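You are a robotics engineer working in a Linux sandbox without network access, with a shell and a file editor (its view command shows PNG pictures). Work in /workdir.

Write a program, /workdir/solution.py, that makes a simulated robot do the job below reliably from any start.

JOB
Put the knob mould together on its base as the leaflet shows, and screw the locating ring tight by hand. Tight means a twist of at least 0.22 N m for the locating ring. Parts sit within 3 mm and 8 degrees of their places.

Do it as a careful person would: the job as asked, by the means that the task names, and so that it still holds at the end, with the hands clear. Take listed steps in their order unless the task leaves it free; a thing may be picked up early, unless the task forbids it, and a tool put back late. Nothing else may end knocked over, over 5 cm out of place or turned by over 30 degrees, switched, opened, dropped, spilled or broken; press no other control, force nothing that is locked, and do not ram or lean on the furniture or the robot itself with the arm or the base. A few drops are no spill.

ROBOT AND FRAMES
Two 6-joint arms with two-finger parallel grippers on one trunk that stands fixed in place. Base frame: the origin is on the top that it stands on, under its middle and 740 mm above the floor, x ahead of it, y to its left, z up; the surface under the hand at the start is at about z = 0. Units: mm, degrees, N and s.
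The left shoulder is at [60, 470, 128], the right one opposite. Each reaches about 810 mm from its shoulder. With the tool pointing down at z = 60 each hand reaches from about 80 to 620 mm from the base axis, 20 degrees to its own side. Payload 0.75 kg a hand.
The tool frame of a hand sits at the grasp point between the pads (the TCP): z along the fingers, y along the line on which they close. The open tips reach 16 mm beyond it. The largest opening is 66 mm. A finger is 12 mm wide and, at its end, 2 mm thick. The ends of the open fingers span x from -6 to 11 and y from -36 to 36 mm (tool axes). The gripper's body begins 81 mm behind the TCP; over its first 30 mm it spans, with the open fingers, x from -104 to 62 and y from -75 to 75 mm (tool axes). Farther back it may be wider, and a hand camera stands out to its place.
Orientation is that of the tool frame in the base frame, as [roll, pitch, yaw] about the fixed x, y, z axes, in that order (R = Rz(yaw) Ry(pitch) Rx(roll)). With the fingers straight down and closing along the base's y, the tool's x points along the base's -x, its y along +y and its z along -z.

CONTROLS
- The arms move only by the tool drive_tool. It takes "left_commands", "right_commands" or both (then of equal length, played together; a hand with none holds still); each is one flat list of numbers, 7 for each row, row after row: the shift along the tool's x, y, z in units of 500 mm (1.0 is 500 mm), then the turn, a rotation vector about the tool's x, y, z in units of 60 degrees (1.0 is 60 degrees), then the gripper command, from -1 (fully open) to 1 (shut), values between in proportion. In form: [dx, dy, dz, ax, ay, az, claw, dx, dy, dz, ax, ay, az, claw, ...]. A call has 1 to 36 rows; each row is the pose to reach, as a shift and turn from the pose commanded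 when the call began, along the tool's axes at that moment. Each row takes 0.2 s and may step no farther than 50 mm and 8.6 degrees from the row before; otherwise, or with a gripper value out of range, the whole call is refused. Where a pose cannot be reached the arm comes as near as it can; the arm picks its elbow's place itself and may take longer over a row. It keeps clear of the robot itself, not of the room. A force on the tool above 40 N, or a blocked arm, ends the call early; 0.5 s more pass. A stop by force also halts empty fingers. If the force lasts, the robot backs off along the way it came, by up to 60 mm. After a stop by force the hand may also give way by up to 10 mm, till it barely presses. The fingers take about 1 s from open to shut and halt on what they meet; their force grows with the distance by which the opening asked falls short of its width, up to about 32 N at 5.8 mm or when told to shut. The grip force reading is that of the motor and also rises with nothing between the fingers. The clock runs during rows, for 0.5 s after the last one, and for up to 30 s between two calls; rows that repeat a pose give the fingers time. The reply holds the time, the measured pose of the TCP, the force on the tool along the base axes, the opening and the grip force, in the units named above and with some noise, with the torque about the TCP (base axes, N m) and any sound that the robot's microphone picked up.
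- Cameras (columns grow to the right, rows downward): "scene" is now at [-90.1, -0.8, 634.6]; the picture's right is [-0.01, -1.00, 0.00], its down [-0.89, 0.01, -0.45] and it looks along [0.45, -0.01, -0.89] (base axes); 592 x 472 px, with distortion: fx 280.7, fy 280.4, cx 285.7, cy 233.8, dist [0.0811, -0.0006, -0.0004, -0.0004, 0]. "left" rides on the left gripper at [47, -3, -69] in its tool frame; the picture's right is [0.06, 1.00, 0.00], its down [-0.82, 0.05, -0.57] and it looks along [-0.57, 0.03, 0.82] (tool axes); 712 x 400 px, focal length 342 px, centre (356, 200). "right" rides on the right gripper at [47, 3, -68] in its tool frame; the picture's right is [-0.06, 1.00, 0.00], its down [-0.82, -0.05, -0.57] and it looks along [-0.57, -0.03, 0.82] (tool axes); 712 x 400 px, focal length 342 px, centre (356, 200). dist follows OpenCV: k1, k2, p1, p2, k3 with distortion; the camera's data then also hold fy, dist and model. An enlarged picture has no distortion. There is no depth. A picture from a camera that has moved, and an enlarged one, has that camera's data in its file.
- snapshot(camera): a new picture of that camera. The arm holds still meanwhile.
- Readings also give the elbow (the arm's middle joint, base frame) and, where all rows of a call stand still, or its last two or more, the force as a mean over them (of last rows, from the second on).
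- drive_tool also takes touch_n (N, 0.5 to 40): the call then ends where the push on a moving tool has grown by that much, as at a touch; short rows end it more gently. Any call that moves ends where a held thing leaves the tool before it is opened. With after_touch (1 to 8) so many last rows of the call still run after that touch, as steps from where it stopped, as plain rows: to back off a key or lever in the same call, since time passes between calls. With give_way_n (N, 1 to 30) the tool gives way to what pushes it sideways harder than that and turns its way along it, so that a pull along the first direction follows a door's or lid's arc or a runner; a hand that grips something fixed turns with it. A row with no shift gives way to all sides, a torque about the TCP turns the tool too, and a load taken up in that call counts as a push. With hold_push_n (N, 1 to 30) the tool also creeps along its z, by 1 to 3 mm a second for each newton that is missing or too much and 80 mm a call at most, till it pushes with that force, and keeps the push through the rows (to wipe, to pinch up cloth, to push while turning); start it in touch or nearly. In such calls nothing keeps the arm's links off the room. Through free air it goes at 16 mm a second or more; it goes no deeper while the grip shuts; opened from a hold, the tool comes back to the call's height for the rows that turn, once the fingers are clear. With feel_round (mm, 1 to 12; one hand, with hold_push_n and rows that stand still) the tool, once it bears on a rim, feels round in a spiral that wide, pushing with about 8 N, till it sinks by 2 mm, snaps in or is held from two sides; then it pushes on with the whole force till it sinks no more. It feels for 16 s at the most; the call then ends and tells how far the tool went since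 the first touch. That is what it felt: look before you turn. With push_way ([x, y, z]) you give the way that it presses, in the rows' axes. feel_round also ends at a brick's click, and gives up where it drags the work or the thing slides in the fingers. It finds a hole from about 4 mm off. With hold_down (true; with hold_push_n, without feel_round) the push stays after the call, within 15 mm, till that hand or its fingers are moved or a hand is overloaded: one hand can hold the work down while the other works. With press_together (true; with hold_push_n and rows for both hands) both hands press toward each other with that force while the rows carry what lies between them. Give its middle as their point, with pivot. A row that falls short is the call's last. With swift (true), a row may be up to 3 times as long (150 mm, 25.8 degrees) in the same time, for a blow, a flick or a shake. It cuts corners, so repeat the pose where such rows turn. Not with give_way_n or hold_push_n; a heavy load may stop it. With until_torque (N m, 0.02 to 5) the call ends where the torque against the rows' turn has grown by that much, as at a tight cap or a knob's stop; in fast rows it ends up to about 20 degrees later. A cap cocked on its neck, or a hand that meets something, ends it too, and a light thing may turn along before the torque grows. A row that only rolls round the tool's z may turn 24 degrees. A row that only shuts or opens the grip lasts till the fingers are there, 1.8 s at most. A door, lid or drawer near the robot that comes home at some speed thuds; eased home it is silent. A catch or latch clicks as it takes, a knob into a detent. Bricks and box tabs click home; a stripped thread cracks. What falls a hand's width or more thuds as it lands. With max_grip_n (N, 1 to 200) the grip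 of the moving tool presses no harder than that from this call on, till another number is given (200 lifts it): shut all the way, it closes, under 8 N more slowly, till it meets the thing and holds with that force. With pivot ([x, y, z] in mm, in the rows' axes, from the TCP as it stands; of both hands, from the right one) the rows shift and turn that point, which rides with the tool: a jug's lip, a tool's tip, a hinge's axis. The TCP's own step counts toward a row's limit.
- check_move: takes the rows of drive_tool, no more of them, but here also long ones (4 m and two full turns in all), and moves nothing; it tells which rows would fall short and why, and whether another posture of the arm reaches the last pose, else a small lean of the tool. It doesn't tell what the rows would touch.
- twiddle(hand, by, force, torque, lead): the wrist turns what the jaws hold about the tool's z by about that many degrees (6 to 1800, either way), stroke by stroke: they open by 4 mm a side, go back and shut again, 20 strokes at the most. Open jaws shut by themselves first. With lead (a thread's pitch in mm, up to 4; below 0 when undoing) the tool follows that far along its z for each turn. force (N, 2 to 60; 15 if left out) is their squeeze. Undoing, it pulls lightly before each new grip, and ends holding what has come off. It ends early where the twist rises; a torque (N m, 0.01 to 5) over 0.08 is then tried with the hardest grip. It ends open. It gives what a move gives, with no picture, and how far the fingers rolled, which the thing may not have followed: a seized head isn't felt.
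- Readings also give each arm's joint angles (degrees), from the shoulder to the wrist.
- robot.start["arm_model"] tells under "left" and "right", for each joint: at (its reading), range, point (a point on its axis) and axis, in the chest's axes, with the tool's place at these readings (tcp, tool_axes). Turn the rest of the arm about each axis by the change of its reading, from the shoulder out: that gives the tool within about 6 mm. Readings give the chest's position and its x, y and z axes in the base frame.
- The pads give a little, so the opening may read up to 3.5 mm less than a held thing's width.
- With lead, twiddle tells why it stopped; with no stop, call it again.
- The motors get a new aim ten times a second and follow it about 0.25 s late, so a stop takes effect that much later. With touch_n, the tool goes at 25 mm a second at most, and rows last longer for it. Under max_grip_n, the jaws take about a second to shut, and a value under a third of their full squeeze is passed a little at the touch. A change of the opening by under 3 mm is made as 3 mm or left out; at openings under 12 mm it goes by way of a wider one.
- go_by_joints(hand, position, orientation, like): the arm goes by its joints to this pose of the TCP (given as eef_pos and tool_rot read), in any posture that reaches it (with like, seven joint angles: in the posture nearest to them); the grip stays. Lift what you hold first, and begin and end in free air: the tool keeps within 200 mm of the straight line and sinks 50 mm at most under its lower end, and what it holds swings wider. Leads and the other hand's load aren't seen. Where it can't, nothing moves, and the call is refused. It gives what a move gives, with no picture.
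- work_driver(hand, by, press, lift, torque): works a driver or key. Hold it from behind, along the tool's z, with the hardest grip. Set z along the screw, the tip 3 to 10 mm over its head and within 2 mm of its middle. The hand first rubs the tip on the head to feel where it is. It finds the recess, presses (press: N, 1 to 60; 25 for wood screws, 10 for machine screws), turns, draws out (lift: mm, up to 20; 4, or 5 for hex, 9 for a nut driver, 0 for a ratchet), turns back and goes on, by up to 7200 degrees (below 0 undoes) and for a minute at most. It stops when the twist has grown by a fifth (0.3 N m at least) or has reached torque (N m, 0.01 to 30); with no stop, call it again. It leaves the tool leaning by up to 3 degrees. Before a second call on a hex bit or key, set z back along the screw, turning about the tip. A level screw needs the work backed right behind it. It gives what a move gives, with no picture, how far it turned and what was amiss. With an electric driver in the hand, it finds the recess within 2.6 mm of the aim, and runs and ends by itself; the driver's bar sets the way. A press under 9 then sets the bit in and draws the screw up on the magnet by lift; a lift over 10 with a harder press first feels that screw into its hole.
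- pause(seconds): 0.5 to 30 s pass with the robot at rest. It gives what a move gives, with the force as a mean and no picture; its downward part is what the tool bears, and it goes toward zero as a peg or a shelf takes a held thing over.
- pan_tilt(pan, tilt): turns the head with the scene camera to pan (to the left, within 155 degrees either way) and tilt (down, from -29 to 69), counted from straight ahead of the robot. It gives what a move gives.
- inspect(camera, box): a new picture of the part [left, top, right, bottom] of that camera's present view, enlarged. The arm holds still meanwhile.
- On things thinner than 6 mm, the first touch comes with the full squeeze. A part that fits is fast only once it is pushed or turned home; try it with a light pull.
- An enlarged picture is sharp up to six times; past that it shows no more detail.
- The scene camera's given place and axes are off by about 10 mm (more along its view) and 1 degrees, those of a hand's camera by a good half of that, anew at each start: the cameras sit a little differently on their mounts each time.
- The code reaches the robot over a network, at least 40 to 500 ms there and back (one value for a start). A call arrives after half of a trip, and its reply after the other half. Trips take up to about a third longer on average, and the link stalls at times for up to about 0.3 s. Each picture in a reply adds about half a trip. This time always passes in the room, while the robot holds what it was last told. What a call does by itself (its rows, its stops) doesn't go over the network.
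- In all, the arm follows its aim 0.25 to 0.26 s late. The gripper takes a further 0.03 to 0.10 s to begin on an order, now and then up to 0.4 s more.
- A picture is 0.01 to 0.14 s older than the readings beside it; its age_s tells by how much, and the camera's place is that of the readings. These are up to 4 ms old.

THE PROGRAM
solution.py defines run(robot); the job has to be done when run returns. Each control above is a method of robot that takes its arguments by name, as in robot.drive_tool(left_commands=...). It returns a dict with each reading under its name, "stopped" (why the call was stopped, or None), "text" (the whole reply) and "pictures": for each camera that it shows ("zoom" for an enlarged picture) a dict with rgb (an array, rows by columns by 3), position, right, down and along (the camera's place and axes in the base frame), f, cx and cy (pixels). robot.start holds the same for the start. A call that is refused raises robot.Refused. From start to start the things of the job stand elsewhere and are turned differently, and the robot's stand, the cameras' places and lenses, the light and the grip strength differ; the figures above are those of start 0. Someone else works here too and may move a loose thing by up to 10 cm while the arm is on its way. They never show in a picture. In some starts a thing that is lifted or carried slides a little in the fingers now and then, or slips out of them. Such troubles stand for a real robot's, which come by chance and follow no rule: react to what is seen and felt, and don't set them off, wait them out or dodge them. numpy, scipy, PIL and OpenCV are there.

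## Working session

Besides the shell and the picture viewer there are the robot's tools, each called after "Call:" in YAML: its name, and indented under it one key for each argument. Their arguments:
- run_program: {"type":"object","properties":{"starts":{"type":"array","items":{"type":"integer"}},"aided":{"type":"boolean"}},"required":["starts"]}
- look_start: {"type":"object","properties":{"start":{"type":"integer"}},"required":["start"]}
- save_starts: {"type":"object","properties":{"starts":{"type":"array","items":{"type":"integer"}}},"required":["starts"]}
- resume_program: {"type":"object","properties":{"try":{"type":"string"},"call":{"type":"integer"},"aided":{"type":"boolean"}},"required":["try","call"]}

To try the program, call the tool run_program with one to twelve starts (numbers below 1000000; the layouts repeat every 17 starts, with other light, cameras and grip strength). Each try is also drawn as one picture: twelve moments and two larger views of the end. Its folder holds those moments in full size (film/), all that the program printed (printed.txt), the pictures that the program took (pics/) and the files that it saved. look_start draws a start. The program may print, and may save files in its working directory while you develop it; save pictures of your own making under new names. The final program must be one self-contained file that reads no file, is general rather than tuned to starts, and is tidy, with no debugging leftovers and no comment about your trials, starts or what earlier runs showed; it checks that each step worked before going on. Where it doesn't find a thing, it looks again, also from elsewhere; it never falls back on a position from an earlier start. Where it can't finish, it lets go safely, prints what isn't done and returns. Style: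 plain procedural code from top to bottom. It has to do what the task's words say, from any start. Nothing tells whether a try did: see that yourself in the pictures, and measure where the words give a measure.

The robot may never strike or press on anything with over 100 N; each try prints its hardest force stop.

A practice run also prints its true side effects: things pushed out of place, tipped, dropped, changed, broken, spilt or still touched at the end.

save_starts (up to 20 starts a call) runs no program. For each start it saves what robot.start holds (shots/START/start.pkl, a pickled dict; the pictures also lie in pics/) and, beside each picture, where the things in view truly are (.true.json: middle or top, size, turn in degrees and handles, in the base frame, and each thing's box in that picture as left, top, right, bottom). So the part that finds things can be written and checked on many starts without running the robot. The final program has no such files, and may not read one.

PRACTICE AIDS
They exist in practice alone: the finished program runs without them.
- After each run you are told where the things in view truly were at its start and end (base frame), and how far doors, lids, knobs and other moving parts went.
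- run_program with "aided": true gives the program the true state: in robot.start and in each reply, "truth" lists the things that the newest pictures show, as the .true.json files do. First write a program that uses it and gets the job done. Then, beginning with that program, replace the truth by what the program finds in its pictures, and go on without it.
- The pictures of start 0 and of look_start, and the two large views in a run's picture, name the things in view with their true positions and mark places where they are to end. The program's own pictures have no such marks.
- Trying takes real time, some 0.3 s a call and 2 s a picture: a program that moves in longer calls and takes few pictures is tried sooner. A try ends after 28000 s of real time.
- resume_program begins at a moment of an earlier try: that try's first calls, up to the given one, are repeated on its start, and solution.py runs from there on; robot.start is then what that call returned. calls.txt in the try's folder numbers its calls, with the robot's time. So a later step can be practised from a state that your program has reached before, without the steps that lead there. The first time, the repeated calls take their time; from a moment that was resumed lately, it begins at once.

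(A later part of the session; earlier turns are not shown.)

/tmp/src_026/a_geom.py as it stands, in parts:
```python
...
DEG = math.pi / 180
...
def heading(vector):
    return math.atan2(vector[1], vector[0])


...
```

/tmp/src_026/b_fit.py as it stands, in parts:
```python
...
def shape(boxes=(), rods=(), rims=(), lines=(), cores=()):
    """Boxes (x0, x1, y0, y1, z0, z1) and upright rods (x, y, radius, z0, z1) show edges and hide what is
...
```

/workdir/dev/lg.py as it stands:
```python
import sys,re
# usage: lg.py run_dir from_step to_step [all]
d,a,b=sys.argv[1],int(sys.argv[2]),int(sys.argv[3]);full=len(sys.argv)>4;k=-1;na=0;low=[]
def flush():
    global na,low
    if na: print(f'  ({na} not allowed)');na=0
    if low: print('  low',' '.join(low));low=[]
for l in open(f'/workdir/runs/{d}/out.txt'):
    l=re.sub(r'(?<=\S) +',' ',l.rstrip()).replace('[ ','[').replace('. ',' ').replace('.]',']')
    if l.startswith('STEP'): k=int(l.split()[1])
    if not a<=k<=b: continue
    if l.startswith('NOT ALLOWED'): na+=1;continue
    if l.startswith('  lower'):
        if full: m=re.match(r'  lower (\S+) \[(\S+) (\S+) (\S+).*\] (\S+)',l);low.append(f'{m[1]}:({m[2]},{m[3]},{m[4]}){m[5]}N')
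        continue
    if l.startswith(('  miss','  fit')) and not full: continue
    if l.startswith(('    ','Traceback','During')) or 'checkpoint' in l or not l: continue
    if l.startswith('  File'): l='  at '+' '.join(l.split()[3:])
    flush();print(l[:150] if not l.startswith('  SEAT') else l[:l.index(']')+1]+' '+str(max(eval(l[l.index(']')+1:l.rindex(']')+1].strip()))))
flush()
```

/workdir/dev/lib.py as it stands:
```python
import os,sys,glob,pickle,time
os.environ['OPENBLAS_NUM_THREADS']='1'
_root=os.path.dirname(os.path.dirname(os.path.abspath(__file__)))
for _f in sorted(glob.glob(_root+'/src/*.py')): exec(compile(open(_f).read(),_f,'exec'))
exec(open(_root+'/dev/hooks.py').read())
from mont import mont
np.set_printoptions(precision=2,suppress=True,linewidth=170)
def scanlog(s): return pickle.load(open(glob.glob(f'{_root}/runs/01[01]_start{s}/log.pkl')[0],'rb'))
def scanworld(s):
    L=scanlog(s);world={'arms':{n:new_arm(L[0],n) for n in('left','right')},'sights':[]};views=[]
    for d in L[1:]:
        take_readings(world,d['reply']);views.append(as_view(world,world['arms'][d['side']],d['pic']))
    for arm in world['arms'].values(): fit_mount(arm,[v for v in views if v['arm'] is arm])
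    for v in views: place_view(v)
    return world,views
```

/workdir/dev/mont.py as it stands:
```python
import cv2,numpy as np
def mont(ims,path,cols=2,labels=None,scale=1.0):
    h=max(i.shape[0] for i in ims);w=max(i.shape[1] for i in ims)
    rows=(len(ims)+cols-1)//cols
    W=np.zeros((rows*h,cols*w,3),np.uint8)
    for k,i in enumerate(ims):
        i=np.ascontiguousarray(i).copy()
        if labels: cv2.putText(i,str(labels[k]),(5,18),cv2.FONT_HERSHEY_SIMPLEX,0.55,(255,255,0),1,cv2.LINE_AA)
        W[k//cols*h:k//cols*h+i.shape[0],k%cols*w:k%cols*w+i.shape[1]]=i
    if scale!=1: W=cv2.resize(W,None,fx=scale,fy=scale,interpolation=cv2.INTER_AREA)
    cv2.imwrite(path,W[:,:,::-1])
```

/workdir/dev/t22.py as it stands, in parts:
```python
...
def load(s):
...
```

Call:
run_program:
  starts: [0]

```text
start 0: the program ran to its end; ended at 93 s after 80 calls; force stops 3, the hardest at 54 N; side effects: none; picture: runs/029_start0/film.png
truly, at the start (base frame, mm): ejector plate middle [193.0, 216.0, 7.0], turned 9.0 degrees; core plate middle [106.0, 329.0, 9.0], turned -161.0 degrees; cavity plate middle [382.0, 236.0, 14.0], turned -90.0 degrees; ejector pin middle [305.0, -155.0, 34.0], turned -90.0 degrees; guide pillar middle [305.0, -305.0, 37.0], turned -90.0 degrees; return spring middle [385.0, -171.0, 10.0], turned 83.0 degrees; core insert middle [233.0, 149.0, 10.0], turned -77.0 degrees; ejector pin middle [305.0, -205.0, 34.0], turned -90.0 degrees; guide pillar middle [305.0, -355.0, 37.0], turned -90.0 degrees; return spring middle [245.0, -460.0, 10.0], turned -128.0 degrees; core insert middle [323.0, -69.0, 10.0], turned -75.0 degrees; sprue bush middle [138.0, -226.0, 18.0], turned -146.0 degrees; locating ring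 middle [384.0, -82.0, 10.0], turned -32.0 degrees; mould base middle [240.0, 10.0, 24.0], turned -90.0 degrees; mould leaflet middle [553.0, -38.0, 133.0], turned -98.0 degrees
truly, at the end (base frame, mm): ejector plate middle [193.0, 216.0, 7.0], turned 9.0 degrees; core plate middle [106.0, 329.0, 9.0], turned -161.0 degrees; cavity plate middle [382.0, 236.0, 14.0], turned -90.0 degrees; ejector pin middle [305.0, -155.0, 34.0], turned -90.0 degrees; guide pillar middle [305.0, -305.0, 37.0], turned -90.0 degrees; return spring middle [385.0, -171.0, 10.0], turned 83.0 degrees; core insert middle [233.0, 149.0, 10.0], turned -77.0 degrees; ejector pin middle [305.0, -205.0, 34.0], turned -90.0 degrees; guide pillar middle [305.0, -355.0, 37.0], turned -90.0 degrees; return spring middle [245.0, -460.0, 10.0], turned -128.0 degrees; core insert middle [323.0, -69.0, 10.0], turned -75.0 degrees; sprue bush middle [138.0, -226.0, 18.0], turned -146.0 degrees; locating ring middle [384.0, -82.0, 10.0], turned -32.0 degrees; mould leaflet middle [553.0, -38.0, 133.0], turned -98.0 degrees; mould base middle [240.0, 10.0, 24.0], turned -90.0 degrees
before [-0.01  1.61  0.21  0.12  0.25  0.04] lagmean [ 0.   -1.47 -0.46 -0.    0.    0.  ]
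   >> stopped in row 25 (left hand): the force on the tool passed its limit at 54 N (the readings are from after the stop); the commanded pose is now the measured one
the left arm was stopped (stopped in row 25 (left hand): the force on the tool passed its limit at 54 N (the readings are from after the stop); the commanded pose is now the measured one)
at [390.6  69.9  15.5] 1.3
after [0.14 2.04 0.38 0.05 0.08 0.57] lagmean [ 0.   -1.47 -0.46 -0.    0.    0.  ]
   >> stopped in row 24 (left hand): the force on the tool passed its limit at 54 N (the readings are from after the stop); the commanded pose is now the measured one
the left arm was stopped (stopped in row 24 (left hand): the force on the tool passed its limit at 54 N (the readings are from after the stop); the commanded pose is now the measured one)
at [389.8  71.5  15.4] 2.2
after [ 0.14  1.58  0.83  0.07 -0.21  0.42] lagmean [ 0.   -1.47 -0.46 -0.    0.    0.  ]
   >> stopped in row 24 (left hand): the force on the tool passed its limit at 49 N (the readings are from after the stop); the commanded pose is now the measured one
the left arm was stopped (stopped in row 24 (left hand): the force on the tool passed its limit at 49 N (the readings are from after the stop); the commanded pose is now the measured one)
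at [389.4  71.4  15.4] 0.3
after [ 0.12  2.32 -0.43 -0.02  0.56  0.11] lagmean [ 0.   -1.47 -0.46 -0.    0.    0.  ]
```

```bash
cd /workdir; python dev/lg.py 026_start40 -1 -1 all; python - <<'E'
import cv2,numpy as np
a=[cv2.resize(cv2.imread(f'runs/026_start40/fit{n:03d}.jpg'),None,fx=.66,fy=.66) for n in range(9,18)]
h,w=a[0].shape[:2];a=[cv2.resize(x,(w,h)) for x in a]
cv2.imwrite('/tmp/v.jpg',np.vstack([np.hstack(a[i:i+3]) for i in (0,3,6)]))
E
```

```text
  fit013 ejector pin sup [0.36] n [43] x [2 2.9 -0.5 0.5 -0.6 0 ]
  fit014 ejector pin sup [0.35] n [41] x [0 2.6 -0.5 0.6 -0.2 0 ]
  fit015 ejector pin sup [0.32] n [38] x [2.7 2.3 0.1 0.5 -0.6 0 ]
  fit016 ejector pin sup [0.36] n [42] x [0.1 2.9 -0.3 0.6 -0.2 0 ]
  fit017 ejector pin sup [0.08] n [10] x [0.4 -1.7 -0.8 -0 -0.2 0 ]
  fit018 ejector pin sup [0.06] n [7] x [-0.1 -0 0 0 -0.1 0 ]
found 12
```

View /tmp/v.jpg

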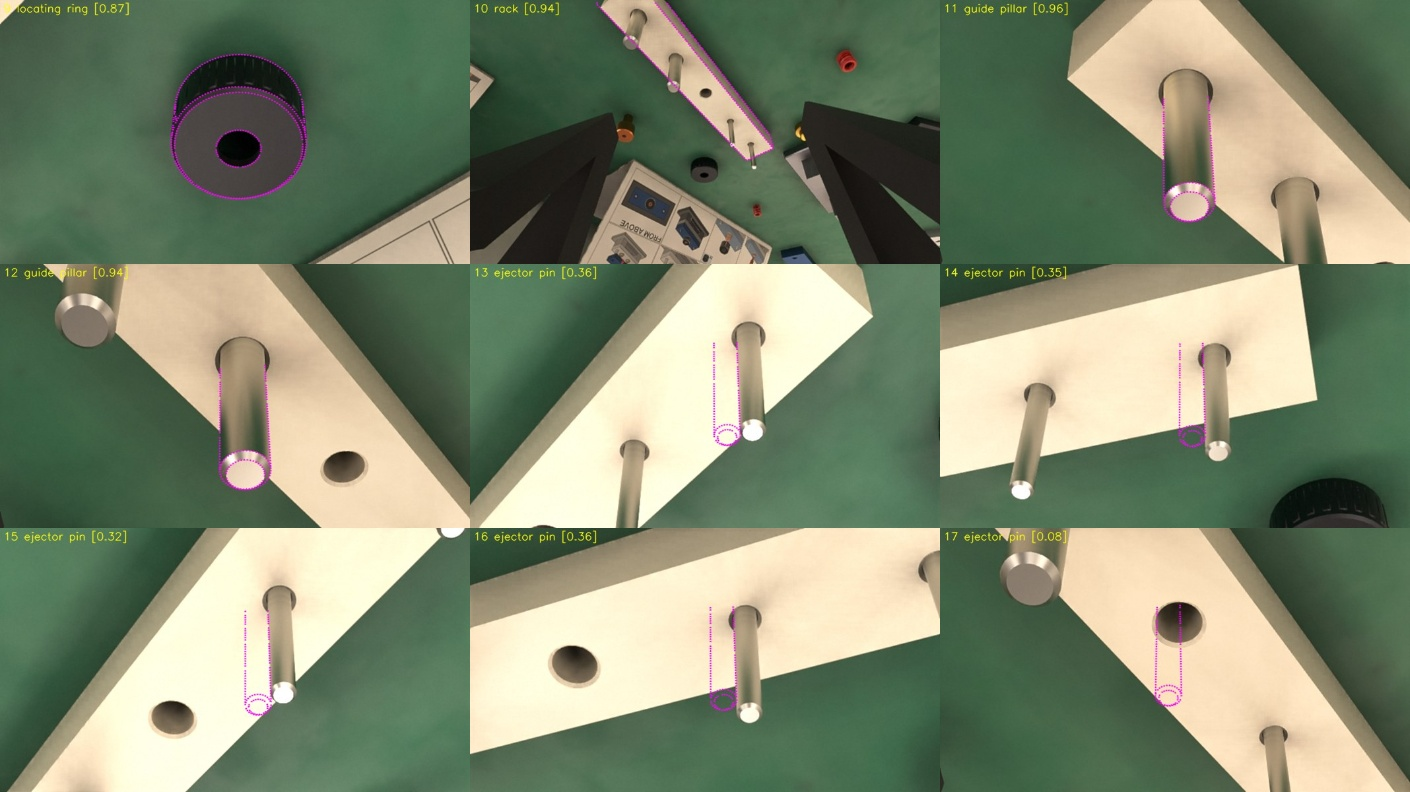

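```bash
cd /workdir/dev; cat > t25.py <<'E'
from lib import *
_,world=pickle.load(open(sorted(glob.glob(f'../runs/{sys.argv[1]}/w_00_step*.pkl'))[0],'rb'))
for t in world['things']: print(t['kind'],t['pose'][:3,3].round(1),round(heading(t['pose'][:,0])/DEG,1))
for a in world['arms'].values(): print(a['name'],a['offset']/DEG,a['give']/DEG,a['mount'][:3,3])
for s in world['sights']: print(s['arm']['name'],(s['miss']/np.repeat([1,DEG],3)).round(1))
E
python t25.py 026_start40; ls ../runs/026_start40/pics | sed -n 1,200p | grep png | tr '\n' ' ' | cut -c1-1500
```

```text
base [292.1 263.1   0. ] 0.7
ejector plate [162.6 255.9  -0.2] 38.3
core plate [234.2 604.6  -0.1] 71.9
cavity plate [470.9 586.   -0.3] 175.1
spring [443.4 279.7  -2.3] -0.0
spring [225.6  59.   -1.8] 0.0
core insert [ 322.4 -147.9   -0.3] -0.0
core insert [295.6 133.8   0.4] 0.0
sprue bush [468.  -20.1   0.7] -0.0
locating ring [452.5 122.7  -0.7] 0.0
rack [354.7 -10.4   1.2] 0.5
guide pillar [ 356.7 -104.9    3.8] 0.5
guide pillar [357.3 -55.1   3.8] 0.5
left [ 0.99  0.17  0.04 -0.29 -0.06  0.35] [ 0.   -0.36 -0.11 -0.26 -0.09 -0.  ] [ 45.22  -5.57 -57.26]
right [-1.58 -0.36 -0.48  5.68 -0.68 -4.34] [ 0.   -0.05 -0.03 -0.02 -0.   -0.  ] [ 48.8    1.96 -75.16]
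left [-0.7 -0.2  0.2 -0.2  0.1 -0.1]
left [-0.9  0.1 -0.5 -0.1  0.5  0.4]
left [-0.2  0.4  0.5  0.2  0.  -0. ]
left [ 0.7 -0.   1.3 -0.5 -0.2 -0. ]
left [ 0.7 -0.2  0.1 -0.2  0.4 -0. ]
left [ 1.7  0.9  0.9  0.5 -0.2 -0.1]
left [-0.9  0.3 -0.8 -0.1  0.1  0. ]
left [ 0.   0.5 -0.2 -0.2 -0.3 -0.1]
left [-0.5 -0.  -1.1  0.6  0.   0.2]
left [ 2.3  0.8 -0.2  0.  -0.6  0.1]
left [-1.3 -1.8  0.7 -0.1  0.9 -0.3]
left [-0.5 -0.2  0.1  0.1  0.  -0.1]
left [ 1.4 -1.  -1.  -0.7  0.1  0.1]
right [-0.   0.1  0.1 -0.1 -0.  -0. ]
000_left.png 000_right.png 000_scene.png 006_left.png 009_left.png 013_left.png 016_left.png 020_left.png 024_left.png 027_left.png 031_left.png 036_left.png 040_left.png 046_right.png 049_right.png 053_right.png 056_right.png 060_right.png 064_right.png 067_right.png 071_right.png 076_right.png 080_right.png 087_left.png 092_left.png 097_left.png 1002_left.png 1006_left.png 1009_left.png 1012_left.png 1015_left.png 1018_left.png 1022_left.png 1025_left.png 102_left.png 1030_right.png 1033_right.png 1036_right.png 1039_right.png 1042_right.png 1045_right.png 1048_right.png 1051_right.png 1056_right.png 1059_right.png 1067_left.png 106_left.png 1073_left.png 1076_left.png 1079_left.png 1082_left.png 1085_left.png 1088_left.png 1091_left.png 1094_left.png 1098_left.png 1101_left.png 1106_right.png 1109_right.png 1113_right.png 1116_right.png 1119_right.png 111_left.png 1122_right.png 1125_right.png 1128_right.png 1132_right.png 1135_right.png 1143_left.png 1149_left.png 1152_left.png 1155_left.png 1158_left.png 1161_left.png 1164_left.png 1167_left.png 1170_left.png 1175_left.png 1178_left.png 1183_right.png 1186_right.png 1189_right.png 1192_right.png 1195_right.png 1198_right.png 119_right.png 1201_right.png 1204_right.png 1208_right.png 1211_right.png 129_zoom.png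 134_zoom.png 138_zoom.png 143_zoom.png 147_zoom.png 155_zoom.png 162_zoom.png 170_zoom.png 178_zoom.png 186_zoom.png 
```

Call:
save_starts:
  starts: [40]

```text
shots/40: start.pkl, pics/000_scene.true.json, pics/000_right.true.json, pics/000_left.true.json
```

```bash
cd /workdir; grep -v "^NOT ALLOWED" runs/026_start37/out.txt | head -12 | cut -c1-200; grep "^NOT ALLOWED" runs/026_start37/out.txt | head -100 | sed 's/  */ /g' | cut -c1-230 | awk 'NR%9==1'; cd dev; python t25.py 026_start37 | head -14; cat t22.py; cat ../shots/40/pics/000_left.true.json | head -c 300
```

```text
found 14
STEP 0 ejector plate 294 fit 15
Trying again: no way to bring the ejector plate to its seat.
   checkpoint w_00_trouble_300.pkl
  MOULD [ 0.1  0.7  0.3  0.2 -0.1  0. ]
Trying again: no way to bring the ejector plate to its seat.
   checkpoint w_00_trouble_354.pkl
  MOULD [ 0.7  0.9  0.2  0.2 -0.1  0.1]
Trying again: no way to bring the ejector plate to its seat.
   checkpoint w_00_trouble_408.pkl
  MOULD [ 0.6  0.9  0.2  0.2 -0.1  0.1]
Trying again: no way to bring the ejector plate to its seat.
NOT ALLOWED [ -75. -102. 146. 13. 49. -114.] left hand would fall short: row 22, 23, 24, 25, 26, 27, 28, 29, 30, 31, 32, 33, 34, 35, 36 (row 22: the arm would meet the robot's body; short by 6.0 mm and 0.0 degrees; no clear postur
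NOT ALLOWED [ -87. -97. 145. 22. 54. -132.] left hand would fall short: row 23, 24, 25, 26, 27, 28, 29, 30, 31, 32, 33, 34, 35, 36 (row 23: the arm would meet the robot's body; short by 13.0 mm and 0.0 degrees; no clear posture re
NOT ALLOWED [ -75. -102. 146. 13. 49. -114.] left hand would fall short: row 22, 23, 24, 25, 26, 27, 28, 29, 30, 31, 32, 33, 34, 35, 36 (row 22: the arm would meet the robot's body; short by 6.0 mm and 0.0 degrees; no clear postur
NOT ALLOWED [-55. -97. 143. -14. 46. 105.] left hand would fall short: row 30, 31, 32, 33, 34, 35, 36 (row 30: the arm would meet the robot's body; short by 5.0 mm and 0.0 degrees; no clear posture reaches the last pose from here;
NOT ALLOWED [ -35. -100. 145. -12. 50. -57.] left hand would fall short: row 22, 23, 24, 25, 26, 27, 28, 29, 30, 31, 32, 33, 34, 35, 36 (row 22: the arm would meet the robot's body; short by 7.0 mm and 0.0 degrees; no clear postur
NOT ALLOWED [-105. -85. 138. 24. 61. 29.] left hand would fall short: row 24, 25, 26, 27, 28, 29, 30, 31, 32, 33, 34, 35, 36 (row 24: the arm would meet the robot's body; short by 5.0 mm and 0.0 degrees; no clear posture reaches t
NOT ALLOWED [ -73. -103. 146. 0. 46. -104.] left hand would fall short: row 24, 25, 26, 27, 28, 29, 30, 31, 32, 33, 34, 35, 36 (row 24: the arm would meet the robot's body; short by 10.0 mm and 0.0 degrees; no clear posture reache
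NOT ALLOWED [ -93. -95. 143. 21. 55. -137.] left hand would fall short: row 24, 25, 26, 27, 28, 29, 30, 31, 32, 33, 34, 35, 36 (row 24: the arm would meet the robot's body; short by 11.0 mm and 0.0 degrees; no clear posture reache
NOT ALLOWED [-31. -92. 146. -31. 56. -39.] left hand would fall short: row 23, 24, 25, 26, 27, 28, 29, 30, 31, 32, 33, 34, 35, 36 (row 23: the arm would meet the robot's body; short by 13.0 mm and 0.0 degrees; no clear posture rea
NOT ALLOWED [-20. -89. 141. -26. 60. 147.] left hand would fall short: row 23, 24, 25, 26, 27, 28, 29, 30, 31, 32, 33, 34, 35, 36 (row 23: the arm would meet the robot's body; short by 13.0 mm and 0.0 degrees; no clear posture rea
NOT ALLOWED [ -88. -93. 146. 32. 57. -140.] left hand would fall short: row 21, 22, 23, 24, 25, 26, 27, 28, 29, 30, 31, 32, 33, 34, 35, 36 (row 21: the arm would meet the robot's body; short by 4.0 mm and 0.0 degrees; no clear pos
NOT ALLOWED [ -63. -104. 147. 0. 47. 87.] left hand would fall short: row 22, 23, 24, 25, 26, 27, 28, 29, 30, 31, 32, 33, 34, 35, 36 (row 22: the arm would meet the robot's body; short by 8.0 mm and 0.0 degrees; no clear posture r
base [292.1  60.    0. ] -0.5
ejector plate [135.4 331.6   1. ] 120.0
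core plate [318.1 268.2   0.8] 32.8
cavity plate [395.1  70.5   0.5] 3.2
spring [ 441.1 -148.1   -2.6] -0.0
spring [ 248.5 -241.6   -2.2] -0.0
core insert [ 154.1 -117.3    0.6] -0.0
core insert [262.3 -79.9   0.4] -0.0
sprue bush [ 532.  -237.7   -0.7] 0.0
locating ring [ 246.7 -391.2   -1.3] 0.0
rack [ 354.4 -207.5    1.7] -0.9
guide pillar [ 354.2 -305.9    4. ] -0.9
guide pillar [ 354.4 -256.2    3.9] -0.9
ejector pin [ 355.3 -105.7    2.8] -0.9
from lib import *
from layouts import L
N={'ej':'ejector plate','core':'core plate','cav':'cavity plate','spring':'spring','insert':'core insert','bush':'sprue bush','ring':'locating ring'}
def load(s):
    world=pickle.load(open(f'{os.path.dirname(os.path.abspath(__file__))}/worlds/w{s}.pkl','rb'))
    world['base']['pose']=shift(*L[s]['base']);r=shift(65,-265)@world['base']['pose'];of_kind(world,'rack')[0]['pose']=r
    for t,h in zip(of_kind(world,'guide pillar')+of_kind(world,'ejector pin'),RACK_HOLES[:2]+RACK_HOLES[3:]): t['pose']=r@h
    for k,kind in N.items():
        ps=L[s].get(k,[]);ps=[ps] if isinstance(ps,tuple) else ps
        for p in ps:
            t=min(of_kind(world,kind),key=lambda t:norm(t['pose'][:2,3]-p[:2]));t['pose']=shift(*p[:2])@turn(2,(p[2]+90)*DEG if len(p)>2 else 0)
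    for t in world['things'][1:]: t['model']=PARTS[t['kind']]['model'];t['tried']=[]
    world['tall']=robot_solids(world['arms'])+world['tall'][2:]
    return world
import lib
def fake(world,arm,w):
    t=forward(arm,w[-1]);c=carry(t,(0,0,-110))
    return clearance(placed(t,HAND[:2]),arm['foot'][1:])>12
lib.allowed=fake
if __name__=='__main__':
  for s in map(int,sys.argv[1:]):
    world=load(s);out=f'{s}: ';t0=time.time()
    for row in STEPS:
        step=new_step(world,*row);seat=step['seat'];kind=row[0]
        things=of_kind(world,kind,'loose');thing=things[0]
        p=best_plan(world,[p for t in things for p in seat_plans(world,t,t['pose'],seat)]);bar=p['cost'] if p else math.inf
        def d(p): return f"{p['arm']['name'][0]}{math.degrees(math.acos(-p['grip'][2,2])):.0f}:{p['cost']:.1f}" if p else 'NONE'
        if p: thing=p['thing']
        if bar>2: out+=f"{kind} {d(p)} "
        if bar>3:
            r=best_plan(world,[p for t in things for p in relay_plans(world,t,seat) if p['cost']<bar]);out+=f"[relay {d(r)} {r and r['end'][:2,3]}] "
            if kind not in ROUND: r=drag_plan(world,thing,seat);out+=f"[drag {d(r)} {r and (r['end']-r['start'])[:2,3]}] "
        thing['pose']=seat;thing['state']='fitted'
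    print(out,round(time.time()-t0))
{"time_s": 0.0, "things": [{"name": "core plate", "centre": [238.0, 602.0, 9.0], "size": [160.0, 54.0, 18.0], "yaw": -19.0, "tilt": 0, "foot_top_z": [0.0, 18.0], "box": [612, 0, 704, 49]}, {"name": "cavity plate", "centre": [474.0, 580.0, 14.0], "size": [160.0, 54.0, 27.0], "yaw": 84.0, "tilt": 0, "
```

```bash
cd /workdir; grep -h "SEAT spring" runs/026_*/out.txt runs/019_*/out.txt | sed 's/  */ /g' | cut -d']' -f2-3 | head -30; grep -hE "fit[0-9]+ spring" runs/026_*/out.txt | sed 's/  */ /g' | cut -c1-90 | head -40; python dev/lg.py 026_start36 3 4 all | head -30
```

```text
 [0.79, 0.78, 0.26, 0.24, 0.22, 0.2, 0.22, 0.24, 0.21, 0.26, 0.25] 87.0
 [0.75, 0.78, 0.23, 0.23, 0.23, 0.26, 0.23, 0.23, 0.1, 0.17, 0.18] 90.0
 [0.76, 0.74, 0.21, 0.21, 0.3, 0.3, 0.29, 0.14, 0.15, 0.21, 0.24] 82.0
 [0.7, 0.69, 0.23, 0.23, 0.18, 0.32, 0.29, 0.25, 0.18, 0.06, 0.11] 76.0
 [0.72, 0.74, 0.22, 0.25, 0.18, 0.15, 0.13, 0.09, 0.09, 0.06, 0.05] 83.0
 [0.75, 0.78, 0.28, 0.27, 0.22, 0.16, 0.2, 0.12, 0.07, 0.05, 0.04] 90.0
 [0.78, 0.78, 0.24, 0.21, 0.23, 0.26, 0.21, 0.18, 0.12, 0.12, 0.12] 93.0
 [0.67, 0.72, 0.22, 0.24, 0.22, 0.24, 0.23, 0.16, 0.15, 0.16, 0.19] 97.0
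 [0.81, 0.78, 0.31, 0.23, 0.23, 0.34, 0.2, 0.1, 0.11, 0.11, 0.08] 101.0
 [0.77, 0.77, 0.23, 0.24, 0.27, 0.28, 0.15, 0.15, 0.13, 0.2, 0.11] 89.0
 [0.71, 0.71, 0.24, 0.24, 0.28, 0.26, 0.26, 0.22, 0.35, 0.34, 0.33] 80.0
 [0.73, 0.74, 0.24, 0.27, 0.29, 0.33, 0.17, 0.21, 0.28, 0.28, 0.39] 94.0
 [0.78, 0.81, 0.84, 0.36, 0.35, 0.26, 0.27, 0.2, 0.19, 0.14, 0.15] 119.0
 [0.83, 0.81, 0.21, 0.24, 0.22, 0.16, 0.2, 0.13, 0.13, 0.12, 0.18] 109.0
 [0.72, 0.72, 0.33, 0.3, 0.32, 0.24, 0.17, 0.16, 0.3, 0.31, 0.3] 81.0
 [0.73, 0.69, 0.69, 0.38, 0.34, 0.28, 0.25, 0.17, 0.13, 0.14, 0.16] 97.0
 [0.69, 0.71, 0.3, 0.21, 0.14, 0.22, 0.12, 0.09, 0.08, 0.07, 0.04] 78.0
 [0.77, 0.78, 0.73, 0.35, 0.45, 0.4, 0.44, 0.42, 0.23, 0.25, 0.24] 84.0
 [0.72, 0.73, 0.23, 0.22, 0.19, 0.21, 0.21, 0.23, 0.1, 0.08, 0.11] 83.0
 [0.77, 0.76, 0.45, 0.32, 0.31, 0.29, 0.25, 0.12, 0.11, 0.05, 0.06] 84.0
 [0.79, 0.79, 0.76, 0.27, 0.22, 0.22, 0.26, 0.23, 0.21, 0.19, 0.21] 103.0
 [0.75, 0.77, 0.27, 0.25, 0.22, 0.25, 0.23, 0.13, 0.16, 0.17, 0.31] 86.0
 [0.66, 0.63, 0.25, 0.25, 0.2, 0.21, 0.22, 0.2, 0.29, 0.27, 0.29] 71.0
 [0.59, 0.61, 0.22, 0.25, 0.26, 0.22, 0.13, 0.05, 0.13, 0.15, 0.21] 80.0
 [0.81, 0.76, 0.71, 0.28, 0.29, 0.25, 0.21, 0.13, 0.18, 0.12, 0.12] 114.0
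 [0.78, 0.83, 0.81, 0.3, 0.24, 0.28, 0.35, 0.39, 0.43, 0.4, 0.12] 116.0
 [0.74, 0.71, 0.24, 0.24, 0.26, 0.26, 0.23, 0.14, 0.15, 0.17, 0.21] 97.0
 fit030 spring sup [0.] n [0] x [0. 0. 0. 0. 0. 0.]
 fit042 spring sup [0.7 0.8 0.36 0.19 0.84 0.71] n [63 67] x [ 1.2 -0.3 -0.5 -0.1 0.1 0. ]
 fit043 spring sup [0.67 0.85 0.29 0.33 0.81 0.67] n [60 65] x [ 0.1 0. -0.2 -0. 0.2 0. ]
 fit036 spring sup [0.66 0.67 0.64 0.79 0.7 ] n [69 77] x [ 0.1 -0.2 -0.8 -0.2 0.1 0.1]
 fit037 spring sup [0.68 0.62 0.69 0.66 0.89] n [72 80] x [-0.1 -0.1 0.1 0.2 -0. -0.1]
 fit040 spring sup [0.6] n [152] x [-0.2 -0.3 0.4 -0.2 -0.1 0. ]
 fit052 spring sup [0.64] n [162] x [-0.3 -0.7 0.1 -0.3 -0. 0. ]
 fit053 spring sup [0.56 0.66 0.84 0.67 0.93 0.88] n [44 80] x [ 1.4 0.5 -1.2 -0.3 2.3 0.2
 fit054 spring sup [0.6 0.64 0.83 0.67 0.93 0.89] n [45 89] x [ 0.4 0.7 -0.3 -0.5 0.5 0.3]
 fit055 spring sup [0.53 0.66 0.81 0.61 0.97 0.92] n [49 68] x [-0. 0.1 0.1 0.5 0.6 -0.3]
 fit056 spring sup [0.58 0.66 0.82 0.63 0.96 0.95] n [41 85] x [-0. -0.4 -0. 0.3 -0.5 -0.2
 fit057 spring sup [0.57 0.65 0.84 0.68 0.96 0.91] n [51 55] x [ 0.1 -1.5 -0.1 0.8 0.3 -0.
 fit058 spring sup [0.57 0.65 0.83 0.68 0.96 0.92] n [53 54] x [ 0. -1.3 -0.1 1. 0.1 -0.8]
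 fit059 spring sup [0.58 0.8 0.71 0.73 0.71 0.92] n [51 71] x [-0. -1.1 -0.3 1.1 -0.2 -0.9
 fit060 spring sup [0.57 0.85 0.71 0.8 0.33 0.91] n [55 64] x [-0. -1.2 -0. 0.8 -0. -0.7]
 fit061 spring sup [0.59 0.7 0.71 0.67 0.89 0.94] n [56 67] x [ 0.1 0.1 -0. -0.6 0.5 0.5]
 fit062 spring sup [0.54 0.73 0.73 0.68 0.92 0.95] n [43 67] x [ 0. 0.2 -0.2 -0.7 -0.2 0.5
 fit070 spring sup [0.65 0.57 0.8 0.5 0.81 0.83] n [73 75] x [ 0.6 0.3 -0.5 -0.5 0.2 0.2]
 fit071 spring sup [0.66 0.56 0.75 0. 0.88 0.86] n [74 76] x [ 0.1 -0.3 -0.1 0.2 -0.1 -0.1
 fit035 spring sup [0.66 0.63 0.87 0.86 0.55] n [71 68] x [ 0.3 0.3 -0.8 -1.1 0.2 0.2]
 fit036 spring sup [0.68 0.32 0.93 0.82 0.93] n [72 74] x [-0.1 -0.3 0.1 0.2 -0. -0. ]
 fit037 spring sup [0.7 0.33 0.9 0.82 0.96] n [70 76] x [-0. -0.1 0. 0.4 -0. -0.1]
 fit041 spring sup [0.67 0.76 0.85 0.33 0.3 0.95] n [73 77] x [ 0.6 0.1 -1.4 -0.4 0.2 0.1]
 fit042 spring sup [0.68 0.46 0.85 0. 0.62 0.86] n [73 80] x [ 0. 0.4 -0.2 -0.3 -0.4 0.1]
 fit047 spring sup [0.63 0.77 0.46 0.44 0.27 0.9 ] n [62 70] x [-1.1 -0.6 -0.9 0.2 -0.3 -0
 fit048 spring sup [0.66 0.78 0.49 0.45 0.17 0.84] n [67 70] x [ 0. 0.1 -0.1 -0. 0.1 -0. ]
 fit036 spring sup [0.7 0.62 0.94 0.85 0.88] n [69 66] x [ 1. 0.1 -1. -0.8 -0. 0.3]
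 fit037 spring sup [0.68 0.63 0.89 0.82 0.85] n [64 71] x [-0. 0. 0.1 0.5 0.2 -0.2]
 fit041 spring sup [0.67 0.82 0. 0.86 0.95 0.89] n [56 53] x [ 0.6 -0.2 -1. 0.2 -0. -0. ]
 fit042 spring sup [0.67 0.83 0.65 0.89 0.95 0.81] n [56 52] x [ 0.1 0.4 -0.1 -0.8 0.3 0.2
 fit039 spring sup [0.66 0.73 0.8 0.25 0.84 0.83] n [75 60] x [ 0.5 0.2 0.1 -0.2 0.2 0.1]
 fit040 spring sup [0.66 0.8 0.78 0. 0.84 0.87] n [74 60] x [ 0.1 0. -0.2 0.3 -0.1 -0.1]
STEP 3 spring 506 fit 34
PLAN spring right 0.6 [126 -83 -1] [184 88 28] [82 -70 114 -5 26 11] [78 -44 64 -1 50 3]
  fit036 spring sup [0.66 0.67 0.64 0.79 0.7 ] n [69 77] x [0.1 -0.2 -0.8 -0.2 0.1 0.1]
  miss [0.79 -0.85 10.07 -0.4 0.1 -0.84] in hand [6.6 -0.1 21.2] [-20 -0.1]
  fit037 spring sup [0.68 0.62 0.69 0.66 0.89] n [72 80] x [-0.1 -0.1 0.1 0.2 -0 -0.1]
  miss [-0.26 0.35 -1.32 -0.3 -0.22 0.13] in hand [6.5 -0.2 21.4] [-19.9 0.2]
  low -5:(1,1.8,0.1)10N
  SEAT spring [0.03 0.4 0.76 -0.29 -0.03 0 ] 0.74
STEP 4 spring 587 fit 39
PLAN spring left 3.5 [74 55 -1] [185 34 28] [-82 -69 116 -38 19 56] [-78 -67 106 22 25 -37]
  fit040 spring sup [0.6] n [152] x [-0.2 -0.3 0.4 -0.2 -0.1 0 ]
Trying again: the spring is not where it was.
  fit041 mould sup [0.56 0.5 0.58 0.5 0.52] n [227] x [0 0 0 -0 -0.2 0 ]
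  fit042 mould sup [0.56 0.5 0.58 0.55 0.48] n [230] x [0 -0 -0 -0.1 -0.3 0 ]
  fit043 mould sup [0.58 0.48 0.52 0.35 0.57] n [236] x [-0 0.1 0.1 0 0.1 -0 ]
  fit044 mould sup [0.6 0.49 0.5 0.35 0.7 ] n [246] x [-0 0.1 0.1 -0 0.1 0 ]
  fit045 mould sup [0.53 0.9 0.8 0.68 0.85] n [237] x [0 0 -0 0.1 -0 0 ]
  fit046 mould sup [0.52 0.89 0.82 0.63 0.85] n [231] x [0 -0 -0 -0 -0 -0]
  fit047 mould sup [0.53 0.9 0.82 0.63 0.85] n [234] x [-0 -0 0 -0.1 -0.1 -0.1]
  fit048 mould sup [0.52 0.9 0.82 0.63 0.85] n [231] x [-0 -0 0.1 -0.1 0 -0 ]
  fit049 mould sup [0.65 0.65 0.6 0.45 0.65] n [288] x [-0 -0 0 0 0 -0]
  MOULD [0.9 -1.6 -3 -0.3 -0.1 0 ]
   dumped 1 [73.7 54.84 -0.51]
PLAN spring left 3.5 [74 56 -1] [185 34 28] [-82 -69 116 -38 19 56] [-78 -67 106 22 25 -37]
  fit052 spring sup [0.64] n [162] x [-0.3 -0.7 0.1 -0.3 -0 0 ]
  fit053 spring sup [0.56 0.66 0.84 0.67 0.93 0.88] n [44 80] x [1.4 0.5 -1.2 -0.3 2.3 0.2]
  fit054 spring sup [0.6 0.64 0.83 0.67 0.93 0.89] n [45 89] x [0.4 0.7 -0.3 -0.5 0.5 0.3]
  miss [0.96 4.38 9.72 4.97 -2.2 -0.03] in hand [11.3 0.5 20.4] [-33.1 -0.6]
  fit055 spring sup [0.53 0.66 0.81 0.61 0.97 0.92] n [49 68] x [-0 0.1 0.1 0.5 0.6 -0.3]
  fit056 spring sup [0.58 0.66 0.82 0.63 0.96 0.95] n [41 85] x [-0 -0.4 -0 0.3 -0.5 -0.2]
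```

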